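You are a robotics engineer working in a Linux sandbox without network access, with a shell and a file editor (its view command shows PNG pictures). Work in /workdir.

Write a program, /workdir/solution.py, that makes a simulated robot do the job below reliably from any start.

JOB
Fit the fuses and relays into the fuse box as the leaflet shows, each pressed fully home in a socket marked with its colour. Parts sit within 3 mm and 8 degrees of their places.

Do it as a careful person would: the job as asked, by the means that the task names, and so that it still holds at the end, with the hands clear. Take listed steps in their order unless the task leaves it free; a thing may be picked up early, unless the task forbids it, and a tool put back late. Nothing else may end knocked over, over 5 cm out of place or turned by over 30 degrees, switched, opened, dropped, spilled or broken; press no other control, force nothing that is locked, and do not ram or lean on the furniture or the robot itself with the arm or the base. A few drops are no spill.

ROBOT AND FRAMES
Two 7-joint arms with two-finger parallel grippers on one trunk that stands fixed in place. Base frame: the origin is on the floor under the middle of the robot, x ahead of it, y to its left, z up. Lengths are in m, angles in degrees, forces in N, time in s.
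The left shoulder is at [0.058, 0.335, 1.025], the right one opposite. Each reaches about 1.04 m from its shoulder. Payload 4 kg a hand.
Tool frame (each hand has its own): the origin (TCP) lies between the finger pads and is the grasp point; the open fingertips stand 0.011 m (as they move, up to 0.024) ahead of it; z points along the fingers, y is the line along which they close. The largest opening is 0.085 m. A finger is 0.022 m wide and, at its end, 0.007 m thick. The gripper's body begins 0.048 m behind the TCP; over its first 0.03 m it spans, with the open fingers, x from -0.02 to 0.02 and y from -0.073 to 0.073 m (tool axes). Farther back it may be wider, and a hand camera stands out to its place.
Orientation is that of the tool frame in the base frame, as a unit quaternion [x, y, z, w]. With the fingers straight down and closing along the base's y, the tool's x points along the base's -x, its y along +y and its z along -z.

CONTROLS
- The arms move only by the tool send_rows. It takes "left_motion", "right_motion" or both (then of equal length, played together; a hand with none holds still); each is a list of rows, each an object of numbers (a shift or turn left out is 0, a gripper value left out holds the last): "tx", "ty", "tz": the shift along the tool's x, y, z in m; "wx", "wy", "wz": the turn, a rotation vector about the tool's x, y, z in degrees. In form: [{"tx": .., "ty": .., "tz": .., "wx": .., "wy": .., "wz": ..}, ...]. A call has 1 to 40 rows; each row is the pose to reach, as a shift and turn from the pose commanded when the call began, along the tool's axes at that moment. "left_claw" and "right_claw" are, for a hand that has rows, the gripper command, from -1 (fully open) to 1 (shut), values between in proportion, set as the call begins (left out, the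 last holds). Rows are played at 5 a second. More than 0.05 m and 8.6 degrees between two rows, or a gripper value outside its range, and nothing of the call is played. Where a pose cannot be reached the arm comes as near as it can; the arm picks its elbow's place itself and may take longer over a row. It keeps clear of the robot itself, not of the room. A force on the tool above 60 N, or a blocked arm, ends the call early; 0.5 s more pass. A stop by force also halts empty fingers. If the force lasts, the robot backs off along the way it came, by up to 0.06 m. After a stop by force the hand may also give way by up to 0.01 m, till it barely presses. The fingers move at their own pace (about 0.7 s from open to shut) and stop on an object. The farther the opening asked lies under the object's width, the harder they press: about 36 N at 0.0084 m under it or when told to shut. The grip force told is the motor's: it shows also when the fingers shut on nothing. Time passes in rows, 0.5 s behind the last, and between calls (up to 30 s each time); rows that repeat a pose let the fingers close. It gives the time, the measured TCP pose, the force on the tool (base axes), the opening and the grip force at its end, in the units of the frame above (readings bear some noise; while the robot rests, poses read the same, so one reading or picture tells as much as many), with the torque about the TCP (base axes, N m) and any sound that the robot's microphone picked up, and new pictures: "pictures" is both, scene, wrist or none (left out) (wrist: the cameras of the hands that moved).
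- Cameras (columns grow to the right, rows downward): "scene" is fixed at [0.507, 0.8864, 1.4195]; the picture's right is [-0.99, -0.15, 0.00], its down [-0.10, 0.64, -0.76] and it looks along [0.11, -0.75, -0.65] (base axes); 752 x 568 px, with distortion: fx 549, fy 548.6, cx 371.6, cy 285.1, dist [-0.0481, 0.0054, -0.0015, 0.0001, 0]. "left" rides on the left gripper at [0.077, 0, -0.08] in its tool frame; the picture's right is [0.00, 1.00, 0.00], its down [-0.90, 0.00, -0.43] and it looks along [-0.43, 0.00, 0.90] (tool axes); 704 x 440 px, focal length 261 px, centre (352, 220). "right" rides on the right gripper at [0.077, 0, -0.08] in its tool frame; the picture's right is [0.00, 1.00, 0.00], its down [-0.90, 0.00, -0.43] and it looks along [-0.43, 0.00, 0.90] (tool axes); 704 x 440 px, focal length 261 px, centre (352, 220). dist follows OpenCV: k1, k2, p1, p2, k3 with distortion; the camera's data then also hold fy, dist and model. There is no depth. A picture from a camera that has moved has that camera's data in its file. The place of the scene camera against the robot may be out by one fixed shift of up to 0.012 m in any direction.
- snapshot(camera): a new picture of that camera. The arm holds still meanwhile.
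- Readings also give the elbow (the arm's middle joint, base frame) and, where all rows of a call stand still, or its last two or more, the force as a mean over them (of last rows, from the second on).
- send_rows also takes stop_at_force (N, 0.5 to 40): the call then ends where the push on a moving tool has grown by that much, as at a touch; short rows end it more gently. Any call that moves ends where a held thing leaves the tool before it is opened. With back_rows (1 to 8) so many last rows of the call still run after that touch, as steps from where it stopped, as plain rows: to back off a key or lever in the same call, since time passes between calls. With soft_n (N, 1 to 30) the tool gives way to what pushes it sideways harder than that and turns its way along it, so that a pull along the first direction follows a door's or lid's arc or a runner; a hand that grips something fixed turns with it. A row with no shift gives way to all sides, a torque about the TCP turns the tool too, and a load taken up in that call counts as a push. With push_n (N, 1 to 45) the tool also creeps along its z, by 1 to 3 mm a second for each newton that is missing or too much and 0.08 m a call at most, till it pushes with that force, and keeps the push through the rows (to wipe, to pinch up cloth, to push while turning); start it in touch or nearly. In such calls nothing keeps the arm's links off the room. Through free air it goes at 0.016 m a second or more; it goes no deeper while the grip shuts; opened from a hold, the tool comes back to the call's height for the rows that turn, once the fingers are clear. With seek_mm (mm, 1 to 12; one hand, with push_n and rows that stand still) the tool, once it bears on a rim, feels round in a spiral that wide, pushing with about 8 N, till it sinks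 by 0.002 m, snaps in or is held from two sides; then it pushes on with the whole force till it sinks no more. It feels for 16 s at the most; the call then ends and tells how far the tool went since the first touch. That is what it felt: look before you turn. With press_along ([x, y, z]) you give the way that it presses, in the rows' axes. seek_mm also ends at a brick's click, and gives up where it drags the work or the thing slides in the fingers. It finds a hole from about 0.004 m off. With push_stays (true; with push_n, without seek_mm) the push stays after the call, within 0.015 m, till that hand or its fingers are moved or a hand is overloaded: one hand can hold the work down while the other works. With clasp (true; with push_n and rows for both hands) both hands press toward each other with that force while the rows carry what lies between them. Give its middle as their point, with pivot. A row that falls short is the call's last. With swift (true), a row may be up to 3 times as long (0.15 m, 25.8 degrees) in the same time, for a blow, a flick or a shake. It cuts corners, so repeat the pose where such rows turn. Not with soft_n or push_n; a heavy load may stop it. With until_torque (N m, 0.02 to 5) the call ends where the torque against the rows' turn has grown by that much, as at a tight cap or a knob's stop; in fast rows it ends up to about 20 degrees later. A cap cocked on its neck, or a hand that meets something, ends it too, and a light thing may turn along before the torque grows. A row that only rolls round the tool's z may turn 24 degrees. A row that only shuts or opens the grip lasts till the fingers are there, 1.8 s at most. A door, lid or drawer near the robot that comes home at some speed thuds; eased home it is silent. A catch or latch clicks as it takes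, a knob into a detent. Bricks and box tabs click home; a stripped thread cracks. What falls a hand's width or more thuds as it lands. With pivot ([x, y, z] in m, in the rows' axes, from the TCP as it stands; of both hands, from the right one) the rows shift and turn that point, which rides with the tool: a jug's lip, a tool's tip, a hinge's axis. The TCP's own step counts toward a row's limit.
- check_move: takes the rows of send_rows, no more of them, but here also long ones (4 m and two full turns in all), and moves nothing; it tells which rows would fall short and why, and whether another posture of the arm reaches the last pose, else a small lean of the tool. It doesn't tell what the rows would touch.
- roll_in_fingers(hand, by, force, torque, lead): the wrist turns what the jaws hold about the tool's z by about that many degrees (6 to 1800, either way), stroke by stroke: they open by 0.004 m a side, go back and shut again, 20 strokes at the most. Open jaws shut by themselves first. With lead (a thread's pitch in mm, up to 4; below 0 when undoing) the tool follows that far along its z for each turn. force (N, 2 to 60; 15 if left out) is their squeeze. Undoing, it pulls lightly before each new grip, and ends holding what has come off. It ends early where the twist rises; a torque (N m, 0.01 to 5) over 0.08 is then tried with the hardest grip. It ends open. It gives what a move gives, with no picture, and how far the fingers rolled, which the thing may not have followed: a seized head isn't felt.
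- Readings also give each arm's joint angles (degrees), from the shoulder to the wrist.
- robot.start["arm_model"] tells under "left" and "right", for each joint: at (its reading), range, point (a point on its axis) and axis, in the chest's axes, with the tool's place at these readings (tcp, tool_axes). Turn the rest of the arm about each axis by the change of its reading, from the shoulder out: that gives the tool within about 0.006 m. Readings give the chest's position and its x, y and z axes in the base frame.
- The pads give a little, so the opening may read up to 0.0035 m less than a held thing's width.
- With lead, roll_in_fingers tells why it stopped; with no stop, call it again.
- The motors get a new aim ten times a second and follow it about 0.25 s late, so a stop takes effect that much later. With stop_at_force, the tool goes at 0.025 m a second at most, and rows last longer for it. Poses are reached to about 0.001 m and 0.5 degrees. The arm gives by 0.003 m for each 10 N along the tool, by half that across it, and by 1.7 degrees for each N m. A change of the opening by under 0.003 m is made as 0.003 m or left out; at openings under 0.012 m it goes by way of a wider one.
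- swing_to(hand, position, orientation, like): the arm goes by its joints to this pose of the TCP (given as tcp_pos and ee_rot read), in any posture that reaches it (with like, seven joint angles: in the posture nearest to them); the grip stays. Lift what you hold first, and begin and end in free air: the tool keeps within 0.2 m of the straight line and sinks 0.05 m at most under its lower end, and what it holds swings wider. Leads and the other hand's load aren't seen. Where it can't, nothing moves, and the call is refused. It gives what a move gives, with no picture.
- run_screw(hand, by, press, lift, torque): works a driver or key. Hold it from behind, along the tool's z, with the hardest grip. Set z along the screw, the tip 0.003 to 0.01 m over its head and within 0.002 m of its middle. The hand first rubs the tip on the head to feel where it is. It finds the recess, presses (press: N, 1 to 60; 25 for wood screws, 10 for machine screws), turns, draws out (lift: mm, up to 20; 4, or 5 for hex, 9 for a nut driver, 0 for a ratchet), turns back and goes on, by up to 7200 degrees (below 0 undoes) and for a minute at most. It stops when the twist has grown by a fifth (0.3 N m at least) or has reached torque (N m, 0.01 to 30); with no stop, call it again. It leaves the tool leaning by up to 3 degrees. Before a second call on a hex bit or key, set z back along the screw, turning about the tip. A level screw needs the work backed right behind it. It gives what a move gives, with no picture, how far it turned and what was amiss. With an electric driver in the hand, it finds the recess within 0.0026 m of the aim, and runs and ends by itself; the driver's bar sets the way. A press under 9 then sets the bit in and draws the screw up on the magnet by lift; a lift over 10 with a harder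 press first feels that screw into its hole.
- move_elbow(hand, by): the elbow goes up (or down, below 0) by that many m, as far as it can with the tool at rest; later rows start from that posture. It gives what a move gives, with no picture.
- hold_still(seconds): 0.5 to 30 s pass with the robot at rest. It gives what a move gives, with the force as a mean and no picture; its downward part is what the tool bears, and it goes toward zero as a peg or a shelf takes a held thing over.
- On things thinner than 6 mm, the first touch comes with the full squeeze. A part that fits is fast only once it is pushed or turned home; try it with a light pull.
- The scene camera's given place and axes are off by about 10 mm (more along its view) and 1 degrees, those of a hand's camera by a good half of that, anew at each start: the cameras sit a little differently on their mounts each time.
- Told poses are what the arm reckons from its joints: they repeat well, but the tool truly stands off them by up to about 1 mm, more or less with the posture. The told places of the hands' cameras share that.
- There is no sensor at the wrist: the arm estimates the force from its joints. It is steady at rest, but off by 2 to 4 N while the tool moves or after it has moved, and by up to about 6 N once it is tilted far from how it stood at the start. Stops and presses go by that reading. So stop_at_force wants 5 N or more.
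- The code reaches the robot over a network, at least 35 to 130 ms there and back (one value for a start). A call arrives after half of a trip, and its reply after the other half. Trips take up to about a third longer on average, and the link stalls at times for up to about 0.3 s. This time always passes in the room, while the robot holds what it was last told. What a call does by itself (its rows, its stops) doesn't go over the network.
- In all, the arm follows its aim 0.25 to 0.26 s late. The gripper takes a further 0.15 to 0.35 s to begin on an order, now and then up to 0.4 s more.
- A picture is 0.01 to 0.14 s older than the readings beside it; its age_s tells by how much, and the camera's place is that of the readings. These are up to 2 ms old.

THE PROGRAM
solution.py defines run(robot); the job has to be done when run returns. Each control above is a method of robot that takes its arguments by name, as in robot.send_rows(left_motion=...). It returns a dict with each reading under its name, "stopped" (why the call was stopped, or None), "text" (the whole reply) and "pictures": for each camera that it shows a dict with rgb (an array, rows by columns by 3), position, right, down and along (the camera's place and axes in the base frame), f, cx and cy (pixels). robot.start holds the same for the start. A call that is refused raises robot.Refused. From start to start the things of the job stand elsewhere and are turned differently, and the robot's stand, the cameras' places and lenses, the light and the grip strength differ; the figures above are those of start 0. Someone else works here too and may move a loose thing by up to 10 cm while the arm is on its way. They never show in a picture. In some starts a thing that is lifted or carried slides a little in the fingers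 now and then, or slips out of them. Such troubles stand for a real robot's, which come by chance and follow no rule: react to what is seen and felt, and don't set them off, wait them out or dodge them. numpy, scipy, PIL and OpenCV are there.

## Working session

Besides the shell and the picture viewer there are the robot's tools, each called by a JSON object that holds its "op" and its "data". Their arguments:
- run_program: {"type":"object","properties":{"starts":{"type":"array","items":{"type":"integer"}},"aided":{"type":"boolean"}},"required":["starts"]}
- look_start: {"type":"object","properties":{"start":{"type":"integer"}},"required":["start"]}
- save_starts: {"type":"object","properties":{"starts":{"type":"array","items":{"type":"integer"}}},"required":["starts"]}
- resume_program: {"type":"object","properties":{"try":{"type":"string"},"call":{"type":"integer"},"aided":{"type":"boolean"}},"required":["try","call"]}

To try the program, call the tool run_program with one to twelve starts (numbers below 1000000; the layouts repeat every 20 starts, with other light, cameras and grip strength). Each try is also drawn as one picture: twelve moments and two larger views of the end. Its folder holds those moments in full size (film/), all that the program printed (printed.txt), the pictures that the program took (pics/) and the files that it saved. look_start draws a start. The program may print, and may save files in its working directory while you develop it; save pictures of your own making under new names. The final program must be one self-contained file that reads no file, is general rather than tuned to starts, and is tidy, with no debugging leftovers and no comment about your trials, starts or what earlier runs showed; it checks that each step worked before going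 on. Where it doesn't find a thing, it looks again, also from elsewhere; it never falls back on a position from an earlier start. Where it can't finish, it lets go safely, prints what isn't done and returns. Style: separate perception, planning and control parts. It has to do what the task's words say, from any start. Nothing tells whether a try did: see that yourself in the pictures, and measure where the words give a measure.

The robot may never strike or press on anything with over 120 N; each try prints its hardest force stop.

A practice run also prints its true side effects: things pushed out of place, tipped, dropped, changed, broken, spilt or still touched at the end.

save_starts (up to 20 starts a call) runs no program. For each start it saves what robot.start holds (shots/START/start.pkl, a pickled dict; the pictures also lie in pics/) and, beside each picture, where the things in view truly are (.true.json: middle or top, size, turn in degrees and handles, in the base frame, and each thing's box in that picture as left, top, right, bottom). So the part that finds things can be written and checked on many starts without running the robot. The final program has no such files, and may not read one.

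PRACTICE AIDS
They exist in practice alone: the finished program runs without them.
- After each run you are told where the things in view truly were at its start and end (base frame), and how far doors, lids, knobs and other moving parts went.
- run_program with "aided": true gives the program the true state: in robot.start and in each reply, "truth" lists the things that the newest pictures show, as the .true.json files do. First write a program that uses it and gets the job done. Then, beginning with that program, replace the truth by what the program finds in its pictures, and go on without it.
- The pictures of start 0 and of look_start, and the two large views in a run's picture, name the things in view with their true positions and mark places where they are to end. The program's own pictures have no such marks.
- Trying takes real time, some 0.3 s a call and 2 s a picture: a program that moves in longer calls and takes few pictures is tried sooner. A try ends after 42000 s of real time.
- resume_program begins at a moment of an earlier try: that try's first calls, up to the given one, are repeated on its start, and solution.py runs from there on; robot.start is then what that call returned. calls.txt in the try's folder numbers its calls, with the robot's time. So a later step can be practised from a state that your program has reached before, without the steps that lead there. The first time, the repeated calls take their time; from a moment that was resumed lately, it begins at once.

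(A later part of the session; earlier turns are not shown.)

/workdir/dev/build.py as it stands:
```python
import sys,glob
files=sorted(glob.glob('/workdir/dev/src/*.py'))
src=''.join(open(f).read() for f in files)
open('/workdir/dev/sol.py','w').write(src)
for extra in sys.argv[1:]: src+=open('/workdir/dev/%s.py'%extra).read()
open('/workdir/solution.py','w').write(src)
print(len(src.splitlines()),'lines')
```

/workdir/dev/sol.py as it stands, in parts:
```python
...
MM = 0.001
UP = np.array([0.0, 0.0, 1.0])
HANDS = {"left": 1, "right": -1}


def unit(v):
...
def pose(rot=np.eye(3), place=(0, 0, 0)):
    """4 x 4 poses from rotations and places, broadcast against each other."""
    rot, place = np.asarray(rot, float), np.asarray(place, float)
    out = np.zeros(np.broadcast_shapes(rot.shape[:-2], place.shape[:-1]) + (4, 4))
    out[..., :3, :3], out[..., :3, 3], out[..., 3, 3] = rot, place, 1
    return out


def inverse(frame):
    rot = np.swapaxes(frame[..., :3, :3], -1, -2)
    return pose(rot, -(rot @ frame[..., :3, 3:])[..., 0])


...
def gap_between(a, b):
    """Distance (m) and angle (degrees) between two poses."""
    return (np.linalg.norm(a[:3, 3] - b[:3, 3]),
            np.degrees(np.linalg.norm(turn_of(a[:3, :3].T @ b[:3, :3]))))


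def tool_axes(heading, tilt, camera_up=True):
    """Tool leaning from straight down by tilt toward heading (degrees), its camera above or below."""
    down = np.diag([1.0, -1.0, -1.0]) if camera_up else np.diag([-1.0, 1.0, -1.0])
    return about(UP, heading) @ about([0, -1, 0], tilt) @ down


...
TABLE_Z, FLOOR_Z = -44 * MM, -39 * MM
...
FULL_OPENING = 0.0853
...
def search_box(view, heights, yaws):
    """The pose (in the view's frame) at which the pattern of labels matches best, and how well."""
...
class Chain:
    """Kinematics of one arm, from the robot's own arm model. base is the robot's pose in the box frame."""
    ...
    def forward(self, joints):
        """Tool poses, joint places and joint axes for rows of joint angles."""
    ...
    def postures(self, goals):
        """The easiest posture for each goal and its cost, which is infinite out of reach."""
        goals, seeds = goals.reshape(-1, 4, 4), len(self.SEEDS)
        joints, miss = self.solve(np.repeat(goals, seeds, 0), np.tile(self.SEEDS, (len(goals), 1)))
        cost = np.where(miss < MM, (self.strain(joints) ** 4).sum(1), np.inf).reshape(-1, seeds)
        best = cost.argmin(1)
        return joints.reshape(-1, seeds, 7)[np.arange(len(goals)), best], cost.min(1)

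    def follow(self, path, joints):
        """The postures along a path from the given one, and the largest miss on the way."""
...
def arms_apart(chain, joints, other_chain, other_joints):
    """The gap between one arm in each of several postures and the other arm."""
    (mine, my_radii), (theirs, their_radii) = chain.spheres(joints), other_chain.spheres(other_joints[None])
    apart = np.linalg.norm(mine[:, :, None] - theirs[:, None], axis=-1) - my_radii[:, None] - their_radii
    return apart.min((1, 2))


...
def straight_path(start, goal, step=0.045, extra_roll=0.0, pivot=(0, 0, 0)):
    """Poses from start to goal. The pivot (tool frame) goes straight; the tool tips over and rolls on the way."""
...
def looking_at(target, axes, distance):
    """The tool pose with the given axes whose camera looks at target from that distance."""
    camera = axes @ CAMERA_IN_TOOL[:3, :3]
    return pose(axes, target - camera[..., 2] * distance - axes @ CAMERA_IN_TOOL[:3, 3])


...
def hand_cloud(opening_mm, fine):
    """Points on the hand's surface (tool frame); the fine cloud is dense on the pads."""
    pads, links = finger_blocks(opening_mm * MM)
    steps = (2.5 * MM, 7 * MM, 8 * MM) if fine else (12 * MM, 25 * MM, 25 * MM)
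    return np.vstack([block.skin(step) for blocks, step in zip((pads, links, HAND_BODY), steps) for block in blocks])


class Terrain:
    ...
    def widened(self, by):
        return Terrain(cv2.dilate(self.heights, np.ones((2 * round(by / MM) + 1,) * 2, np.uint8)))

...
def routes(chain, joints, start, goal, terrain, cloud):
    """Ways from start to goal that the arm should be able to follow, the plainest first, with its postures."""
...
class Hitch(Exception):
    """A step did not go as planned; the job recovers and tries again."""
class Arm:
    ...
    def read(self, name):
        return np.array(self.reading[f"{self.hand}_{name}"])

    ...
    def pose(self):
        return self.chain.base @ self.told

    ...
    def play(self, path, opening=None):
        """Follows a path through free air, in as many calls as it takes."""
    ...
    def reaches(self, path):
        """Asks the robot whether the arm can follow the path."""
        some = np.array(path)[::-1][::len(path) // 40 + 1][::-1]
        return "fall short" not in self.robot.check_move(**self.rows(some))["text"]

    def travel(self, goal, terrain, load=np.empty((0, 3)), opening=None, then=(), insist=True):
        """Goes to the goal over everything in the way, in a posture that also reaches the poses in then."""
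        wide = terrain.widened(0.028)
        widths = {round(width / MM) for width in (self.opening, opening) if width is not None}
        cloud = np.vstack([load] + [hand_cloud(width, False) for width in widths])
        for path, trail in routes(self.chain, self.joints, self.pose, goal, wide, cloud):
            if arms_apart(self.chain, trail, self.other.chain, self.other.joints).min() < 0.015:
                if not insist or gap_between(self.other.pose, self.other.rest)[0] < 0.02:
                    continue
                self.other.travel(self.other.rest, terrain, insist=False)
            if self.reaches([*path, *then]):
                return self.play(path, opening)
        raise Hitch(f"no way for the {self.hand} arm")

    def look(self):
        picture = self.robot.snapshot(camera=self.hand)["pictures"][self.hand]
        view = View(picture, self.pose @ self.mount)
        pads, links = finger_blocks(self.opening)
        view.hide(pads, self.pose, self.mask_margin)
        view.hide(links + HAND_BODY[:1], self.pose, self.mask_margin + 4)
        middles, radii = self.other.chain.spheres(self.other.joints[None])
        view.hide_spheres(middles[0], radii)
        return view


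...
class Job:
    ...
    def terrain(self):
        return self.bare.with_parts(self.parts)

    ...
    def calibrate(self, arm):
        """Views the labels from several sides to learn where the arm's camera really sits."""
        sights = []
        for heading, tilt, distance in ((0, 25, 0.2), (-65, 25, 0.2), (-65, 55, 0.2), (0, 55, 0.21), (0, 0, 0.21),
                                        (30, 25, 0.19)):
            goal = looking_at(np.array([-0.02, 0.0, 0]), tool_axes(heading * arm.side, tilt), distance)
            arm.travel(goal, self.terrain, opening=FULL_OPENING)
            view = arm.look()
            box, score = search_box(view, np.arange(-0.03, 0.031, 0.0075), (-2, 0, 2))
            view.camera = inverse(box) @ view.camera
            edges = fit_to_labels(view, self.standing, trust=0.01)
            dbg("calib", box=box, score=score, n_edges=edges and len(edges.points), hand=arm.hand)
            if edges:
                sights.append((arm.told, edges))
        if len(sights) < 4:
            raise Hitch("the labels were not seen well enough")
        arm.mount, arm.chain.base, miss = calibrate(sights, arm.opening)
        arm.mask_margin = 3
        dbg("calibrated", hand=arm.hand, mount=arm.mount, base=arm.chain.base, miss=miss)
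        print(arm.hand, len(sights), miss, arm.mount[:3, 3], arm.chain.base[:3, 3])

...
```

{"op": "run_program", "data": {"starts": [1,3]}}

```text
start 1: the program ran to its end; ended at 17 s after 16 calls; force stops 0; side effects: none; picture: runs/007_start1/film.png
truly, at the start (base frame, m): ten amp fuse middle [0.643, 0.338, 0.748], turned -1.0 degrees; fifteen amp fuse middle [0.703, 0.265, 0.748], turned -45.0 degrees; five amp fuse middle [0.778, 0.343, 0.748], turned 11.0 degrees; twenty amp fuse middle [0.702, 0.215, 0.748], turned -170.0 degrees; thirty amp fuse middle [0.571, 0.126, 0.748], turned -65.0 degrees; fifteen amp fuse middle [0.685, 0.31, 0.748], turned -177.0 degrees; ten amp fuse middle [0.584, 0.337, 0.748], turned 13.0 degrees; thirty amp fuse middle [0.57, 0.085, 0.748], turned 142.0 degrees; five amp fuse middle [0.691, 0.146, 0.748], turned 71.0 degrees; twenty amp fuse middle [0.625, 0.191, 0.748], turned 106.0 degrees; large forty amp fuse middle [0.526, -0.067, 0.755], turned 0.0 degrees; large sixty amp fuse middle [0.638, -0.42, 0.749], turned 145.0 degrees; large fifty amp fuse middle [0.793, -0.2, 0.749], turned 34.0 degrees; large forty amp fuse middle [0.653, -0.36, 0.749], turned -37.0 degrees; horn relay middle [0.556, -0.244, 0.759], turned -3.0 degrees; fan relay middle [0.722, -0.327, 0.759], turned -111.0 degrees
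truly, at the end (base frame, m): ten amp fuse middle [0.643, 0.338, 0.748], turned -1.0 degrees; fifteen amp fuse middle [0.703, 0.265, 0.748], turned -45.0 degrees; five amp fuse middle [0.778, 0.343, 0.748], turned 11.0 degrees; twenty amp fuse middle [0.702, 0.215, 0.748], turned -170.0 degrees; thirty amp fuse middle [0.571, 0.126, 0.748], turned -65.0 degrees; fifteen amp fuse middle [0.685, 0.31, 0.748], turned -177.0 degrees; ten amp fuse middle [0.584, 0.337, 0.748], turned 13.0 degrees; thirty amp fuse middle [0.57, 0.085, 0.748], turned 142.0 degrees; five amp fuse middle [0.691, 0.146, 0.748], turned 71.0 degrees; twenty amp fuse middle [0.625, 0.191, 0.748], turned 106.0 degrees; large forty amp fuse middle [0.526, -0.067, 0.755], turned 0.0 degrees; large sixty amp fuse middle [0.638, -0.42, 0.749], turned 145.0 degrees; large fifty amp fuse middle [0.793, -0.2, 0.749], turned 34.0 degrees; large forty amp fuse middle [0.653, -0.36, 0.749], turned -37.0 degrees; horn relay middle [0.556, -0.244, 0.759], turned -3.0 degrees; fan relay middle [0.722, -0.327, 0.759], turned -111.0 degrees
Traceback (most recent call last):
  File "solution.py", line 853, in run
    try: _run(_Spy(robot))
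         ~~~~^^^^^^^^^^^^^
  File "solution.py", line 831, in run
    Job(robot).do()
    ~~~~~~~~~~~~~^^
  File "solution.py", line 826, in do
    self.calibrate(arm)
    ~~~~~~~~~~~~~~^^^^^
  File "solution.py", line 799, in calibrate
    arm.travel(goal, self.terrain, opening=FULL_OPENING)
    ~~~~~~~~~~^^^^^^^^^^^^^^^^^^^^^^^^^^^^^^^^^^^^^^^^^^
  File "solution.py", line 743, in travel
    raise Hitch(f"no way for the {self.hand} arm")
<run_path>.Hitch: no way for the left arm

calls 16 cpu 3 wall 19 began Fri Jan  1 10:09:48 2027

start 3: the program ran to its end; ended at 24 s after 18 calls; force stops 0; side effects: none; picture: runs/007_start3/film.png
truly, at the start (base frame, m): ten amp fuse middle [0.756, 0.269, 0.748], turned -131.0 degrees; fifteen amp fuse middle [0.766, 0.236, 0.748], turned 18.0 degrees; five amp fuse middle [0.821, -0.018, 0.748], turned 160.0 degrees; twenty amp fuse middle [0.769, 0.347, 0.748], turned -50.0 degrees; thirty amp fuse middle [0.659, 0.374, 0.748], turned -168.0 degrees; fifteen amp fuse middle [0.554, 0.287, 0.748], turned -7.0 degrees; ten amp fuse middle [0.802, 0.363, 0.748], turned 45.0 degrees; thirty amp fuse middle [0.789, 0.406, 0.743], turned 66.0 degrees; five amp fuse middle [0.801, 0.315, 0.748], turned -65.0 degrees; twenty amp fuse middle [0.515, 0.172, 0.743], turned 127.0 degrees; large forty amp fuse middle [0.583, -0.413, 0.749], turned 77.0 degrees; large sixty amp fuse middle [0.558, -0.308, 0.749], turned -167.0 degrees; large fifty amp fuse middle [0.776, -0.31, 0.749], turned 177.0 degrees; large forty amp fuse middle [0.584, -0.348, 0.749], turned -87.0 degrees; horn relay middle [0.511, -0.429, 0.755], turned -156.0 degrees; fan relay middle [0.651, -0.371, 0.759], turned 5.0 degrees
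truly, at the end (base frame, m): ten amp fuse middle [0.756, 0.269, 0.748], turned -131.0 degrees; fifteen amp fuse middle [0.766, 0.236, 0.748], turned 18.0 degrees; five amp fuse middle [0.821, -0.018, 0.748], turned 160.0 degrees; twenty amp fuse middle [0.769, 0.347, 0.748], turned -50.0 degrees; thirty amp fuse middle [0.659, 0.374, 0.748], turned -168.0 degrees; fifteen amp fuse middle [0.554, 0.287, 0.748], turned -7.0 degrees; ten amp fuse middle [0.802, 0.363, 0.748], turned 45.0 degrees; thirty amp fuse middle [0.789, 0.406, 0.743], turned 66.0 degrees; five amp fuse middle [0.801, 0.315, 0.748], turned -65.0 degrees; twenty amp fuse middle [0.515, 0.172, 0.743], turned 127.0 degrees; large forty amp fuse middle [0.583, -0.413, 0.749], turned 77.0 degrees; large sixty amp fuse middle [0.558, -0.308, 0.749], turned -167.0 degrees; large fifty amp fuse middle [0.776, -0.31, 0.749], turned 177.0 degrees; large forty amp fuse middle [0.584, -0.348, 0.749], turned -87.0 degrees; horn relay middle [0.511, -0.429, 0.755], turned -156.0 degrees; fan relay middle [0.651, -0.371, 0.759], turned 5.0 degrees
Traceback (most recent call last):
  File "solution.py", line 853, in run
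    try: _run(_Spy(robot))
         ~~~~^^^^^^^^^^^^^
  File "solution.py", line 831, in run
    Job(robot).do()
    ~~~~~~~~~~~~~^^
  File "solution.py", line 826, in do
    self.calibrate(arm)
    ~~~~~~~~~~~~~~^^^^^
  File "solution.py", line 799, in calibrate
    arm.travel(goal, self.terrain, opening=FULL_OPENING)
    ~~~~~~~~~~^^^^^^^^^^^^^^^^^^^^^^^^^^^^^^^^^^^^^^^^^^
  File "solution.py", line 743, in travel
    raise Hitch(f"no way for the {self.hand} arm")
<run_path>.Hitch: no way for the left arm

calls 18 cpu 3 wall 23 began Fri Jan  1 10:09:51 2027
```

```bash
cd /workdir; cat > dev/show.py <<'E'
import sys,pickle,numpy as np,glob
np.set_printoptions(suppress=True,linewidth=200,precision=1)
d=glob.glob('/workdir/runs/'+sys.argv[1])[0]
a=int(sys.argv[2]) if len(sys.argv)>2 else 0; b=int(sys.argv[3]) if len(sys.argv)>3 else 1e9
def short(v):
    if isinstance(v,np.ndarray) and v.shape==(4,4): return 'T'+str(v[:3,3]*1e3)
    if isinstance(v,float): return round(v,4)
    return str(v)[:160]
for l in pickle.load(open(d+'/log.pkl','rb')):
    if not a<=l['n']<=b: continue
    if 'call' not in l: print('   #',l['tag'],{k:short(v) for k,v in l.items() if k not in('tag','n')}); continue
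    r=l['reply']; A=l['args']; h='left' if 'left_motion' in A or A.get('hand')=='left' else 'right'
    if l['call']=='check_move': print(l['n'],'check',h,len(A[h+'_motion']),r['text'][:200])
    elif l['call']=='snapshot': print(l['n'],'snap',A['camera'])
    else: print(l['n'],l['call'][:5],h[0],len(A.get(h+'_motion',[])),'t',r['clock'],np.array(r[h+'_tcp_pos'])*1e3,'F',np.array(r[h+'_wrist_force']),'w %.1f'%(r[h+'_opening']*1e3),'q',np.round(r[h+'_joint angles']).astype(int),{k:(round(v,2) if isinstance(v,float) else v) for k,v in A.items() if 'motion' not in k},r['stopped'] or '',r.get('heard',''))
E
python3 dev/show.py 007_start1;python3 dev/show.py 007_start3; ls runs/007_start1/pics
```

```text
0 start r 0 t 0.0 [ 484.7 -245.9 1062.3] F [0. 0. 0.] w 85.1 q [-29  30 -66  82  27  86 144] {}  
1 check left 25 every row is in reach
2 send_ l 21 t 4.9 [597.6  18.1 980.5] F [ 0.7 -1.4 -0.4] w 85.1 q [ 41  33   7  78  12  51 -26] {'left_claw': -1.0}  
3 send_ l 4 t 6.3 [606.3  -0.4 974.7] F [ 0.3 -2.2 -0.5] w 85.1 q [ 45  35  12  77  10  49 -42] {'left_claw': -1.0}  
4 snap left
   # find_box {'box': 'T[ 10.4 -27.4  -0. ]', 'score': 0.6051, 'found': 'True'}
5 check left 5 every row is in reach
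6 send_ l 5 t 8.9 [635.7 -27.2 874.7] F [ 0.7 -1.4 -0.3] w 85.1 q [ 46  46  13  76  10  39 -45] {'left_claw': -1.0}  
7 snap left
   # calib {'box': 'T[-0.6 -0.9  0. ]', 'score': 0.518, 'n_edges': '222', 'hand': 'left'}
8 check left 10 every row is in reach
9 send_ l 10 t 11.8 [656.    4.3 875.9] F [ 0.9 -0.9  0.5] w 85.1 q [  6  51 -31  72  10  42  36] {'left_claw': -1.0}  
10 snap left
   # calib {'box': 'T[ 0.7 -2.8  0. ]', 'score': 0.4842, 'n_edges': '252', 'hand': 'left'}
11 check left 6 every row is in reach
12 send_ l 6 t 13.9 [637.7  42.6 844.3] F [ 1.6 -1.  -1.5] w 85.1 q [-26  68 -58 100  16   3  56] {'left_claw': -1.0}  
13 snap left
   # calib {'box': 'T[ 1.3 -4.6  0. ]', 'score': 0.5433, 'n_edges': '224', 'hand': 'left'}
14 check left 11 every row is in reach
15 send_ l 11 t 17.1 [588.  -27.3 853.9] F [ 2.8 -0.9 -1.3] w 85.1 q [ 49  47  -5 106 -73 -46  33] {'left_claw': -1.0}  
16 snap left
   # calib {'box': 'T[ 3. -1.  0.]', 'score': 0.5166, 'n_edges': '231', 'hand': 'left'}
0 start r 0 t 0.0 [ 517.2 -166.9 1039.1] F [0. 0. 0.] w 85.3 q [ -4  30 -41  75  19  82 145] {}  
1 check left 25 every row is in reach
2 send_ l 21 t 5.7 [579.2  51.7 985.4] F [-1.   1.3 -1.9] w 85.3 q [ 13  33 -35  84  41  56 -77] {'left_claw': -1.0}  
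3 send_ l 4 t 7.0 [605.9  -0.1 975.8] F [-1.   1.5  0.8] w 85.3 q [ 19  39 -35  76  47  59 -66] {'left_claw': -1.0}  
4 snap left
   # find_box {'box': 'T[ 11.2 -35.5  12.5]', 'score': 0.6479, 'found': 'True'}
5 check right 22 every row is in reach
6 send_ r 22 t 13.1 [ 419.8 -500.4  979.2] F [0.6 0.1 0.6] w 85.3 q [-45  10  -6 112 -22  50  77] {}  
7 check left 5 every row is in reach
8 send_ l 5 t 14.6 [637.  -34.9 886.4] F [-1.5  2.1 -1. ] w 85.3 q [ 24  50 -31  72  52  53 -70] {'left_claw': -1.0}  
9 snap left
   # calib {'box': 'T[-1.   1.4  0. ]', 'score': 0.568, 'n_edges': '221', 'hand': 'left'}
10 check left 10 every row is in reach
11 send_ l 10 t 18.2 [656.6  -4.5 888.3] F [-1.3  0.6 -2.1] w 85.3 q [ -4  61 -62  70  47  53  13] {'left_claw': -1.0}  
12 snap left
   # calib {'box': 'T[-7.3  1.   0. ]', 'score': 0.5412, 'n_edges': '243', 'hand': 'left'}
13 check left 6 every row is in reach
14 send_ l 6 t 20.3 [638.4  34.3 857.3] F [ 0.2 -0.6 -1.2] w 85.3 q [-28  71 -65  99  68   9   6] {'left_claw': -1.0}  
15 snap left
   # calib {'box': 'T[-8.6  6.9  0. ]', 'score': 0.5751, 'n_edges': '193', 'hand': 'left'}
16 check left 11 every row is in reach
17 send_ l 11 t 23.8 [588.7 -35.9 866.6] F [-0.9  0.1 -1.2] w 85.3 q [ 87  59  57 106 -36  -1 -26] {'left_claw': -1.0}  
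18 snap left
   # calib {'box': 'T[-5.7  0.2  0. ]', 'score': 0.5678, 'n_edges': '219', 'hand': 'left'}
000_left.json
000_left.png
000_right.json
000_right.png
000_scene.json
000_scene.png
005_left.json
005_left.png
008_left.json
008_left.png
012_left.json
012_left.png
015_left.json
015_left.png
019_left.json
019_left.png
```

```bash
cd /workdir && python3 - <<'E'
s=open('dev/src/f_arm.py').read()
old=s[s.index("    def travel("):s.index("    def look(")]
new='''    def travel(self, goal, terrain, load=NO_POINTS, opening=None, then=()):
        """Goes to the goal over everything in the way, in a posture that also reaches the poses in then."""
        wide = terrain.widened(0.028)
        widths = {round(width / MM) for width in (self.opening, opening) if width is not None}
        cloud = np.vstack([load] + [hand_cloud(width, False) for width in widths])
        if not self.try_routes(goal, wide, cloud, opening, then):
            self.change_posture(goal, wide, cloud)
            if not self.try_routes(goal, wide, cloud, opening, then):
                raise Hitch(f"there is no way for the {self.hand} arm")

    def try_routes(self, goal, wide, cloud, opening=None, then=(), make_room=True):
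        for path, trail in routes(self.chain, self.joints, self.pose, goal, wide, cloud):
            if arms_apart(self.chain, trail, self.other.chain, self.other.joints).min() < 0.015:
                if not (make_room and self.other.retire(wide)):
                    continue
            if self.reaches([*path, *then]):
                self.play(path, opening)
                return True
        return False

    def retire(self, wide):
        """Makes room for the other arm. Tells whether it moved."""
        if gap_between(self.pose, self.rest)[0] < 0.02:
            return False
        return self.try_routes(self.rest, wide, hand_cloud(round(self.opening / MM), False), make_room=False)

    def change_posture(self, goal, wide, cloud):
        """Swings, high over the table's front edge, into the posture that suits the goal."""
        joints, cost = self.chain.postures(goal)
        if not np.isfinite(cost[0]):
            raise Hitch(f"the {self.hand} arm does not reach there")
        self.other.retire(wide)
        high = pose(goal[:3, :3], [min(goal[0, 3], -0.08), goal[1, 3], 0.2])
        near = pose(self.pose[:3, :3], [min(self.pose[0, 3], -0.08), self.pose[1, 3], 0.2])
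        self.try_routes(near, wide, cloud)
        like, _ = self.chain.follow(straight_path(goal, high), joints)
        told = inverse(self.chain.base) @ self.chain.forward(like[-1:])[0][0]
        try:
            self.reading = self.robot.swing_to(hand=self.hand, position=told[:3, 3].tolist(),
                                               orientation=Rotation.from_matrix(told[:3, :3]).as_quat().tolist(),
                                               like=np.degrees(like[-1]).tolist())
        except self.robot.Refused as refusal:
            raise Hitch(f"the {self.hand} arm cannot change its posture") from refusal

    def can_reach(self, goal):
        return bool(np.isfinite(self.chain.postures(goal)[1]).all())

'''
s=s.replace(old,new)
open('dev/src/f_arm.py','w').write(s)
s=open('dev/src/a_model.py').read()
s=s.replace('HANDS = {"left": 1, "right": -1}\n','HANDS = {"left": 1, "right": -1}\nNO_POINTS = np.empty((0, 3))\n')
open('dev/src/a_model.py','w').write(s)
s=open('dev/src/g_job.py').read()
s=s.replace('''((0, 25, 0.2), (-65, 25, 0.2), (-65, 55, 0.2), (0, 55, 0.21), (0, 0, 0.21),
                                        (30, 25, 0.19)):''','''((0, 25, 0.19), (20, 25, 0.17), (0, 42, 0.19), (-40, 8, 0.17), (-70, 25, 0.19),
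                                        (-70, 52, 0.19)):''')
s=s.replace('''            arm.travel(goal, self.terrain, opening=FULL_OPENING)
            view = arm.look()
            box, score = search_box(view, np.arange(-0.03''','''            if not arm.can_reach(goal):
                continue
            arm.travel(goal, self.terrain, opening=FULL_OPENING)
            view = arm.look()
            box, score = search_box(view, np.arange(-0.03''')
s=s.replace('''            arm.travel(goal, self.terrain, opening=FULL_OPENING)
            views.append''','''            if not arm.can_reach(goal):
                continue
            arm.travel(goal, self.terrain, opening=FULL_OPENING)
            views.append''')
s=s.replace("print(arm.hand, len(sights), miss, arm.mount[:3, 3], arm.chain.base[:3, 3])","print(arm.hand, len(sights), round(miss, 2), (arm.mount[:3, 3] / MM).round(1))")
open('dev/src/g_job.py','w').write(s)
E
python3 dev/build.py debug; cat > /tmp/t.py <<'E'
import sys,time,pickle; sys.path.insert(0,'/workdir/dev')
from sol import *
np.set_printoptions(suppress=True,linewidth=150,precision=1)
s=pickle.load(open('/workdir/shots/0/start.pkl','rb'))
for y in (-0.11,0,0.14):
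    c=Chain(s,'left',pose(place=[-0.70,-y,-0.784]))
    g=[looking_at(np.array([-0.02,0,0]),tool_axes(h,t),d) for h,t,d in ((0, 25, 0.19), (20, 25, 0.17), (0, 42, 0.19), (-40, 8, 0.17), (-70, 25, 0.19),(-70, 52, 0.19))]
    g+=[looking_at(np.array([x, y, FLOOR_Z]), tool_axes(0, 25), 0.235) for x,y in ((0.09, 0.08), (-0.1, 0.13), (0.05, 0.24), (-0.1, 0.34), (0.05, 0.44), (-0.1, 0.52))]
    print(c.postures(np.array(g))[1])
E
python3 /tmp/t.py
```

```text
895 lines
[0.1 0.4 0.1 0.9 0.1 0.1 0.2 0.  0.  0.1 0.  0.1]
[0.  0.1 0.1 0.2 0.1 0.2 0.1 0.1 0.  0.2 0.  0.1]
[0.  0.  0.2 0.1 0.1 0.2 0.  0.2 0.  0.1 0.  0. ]
```

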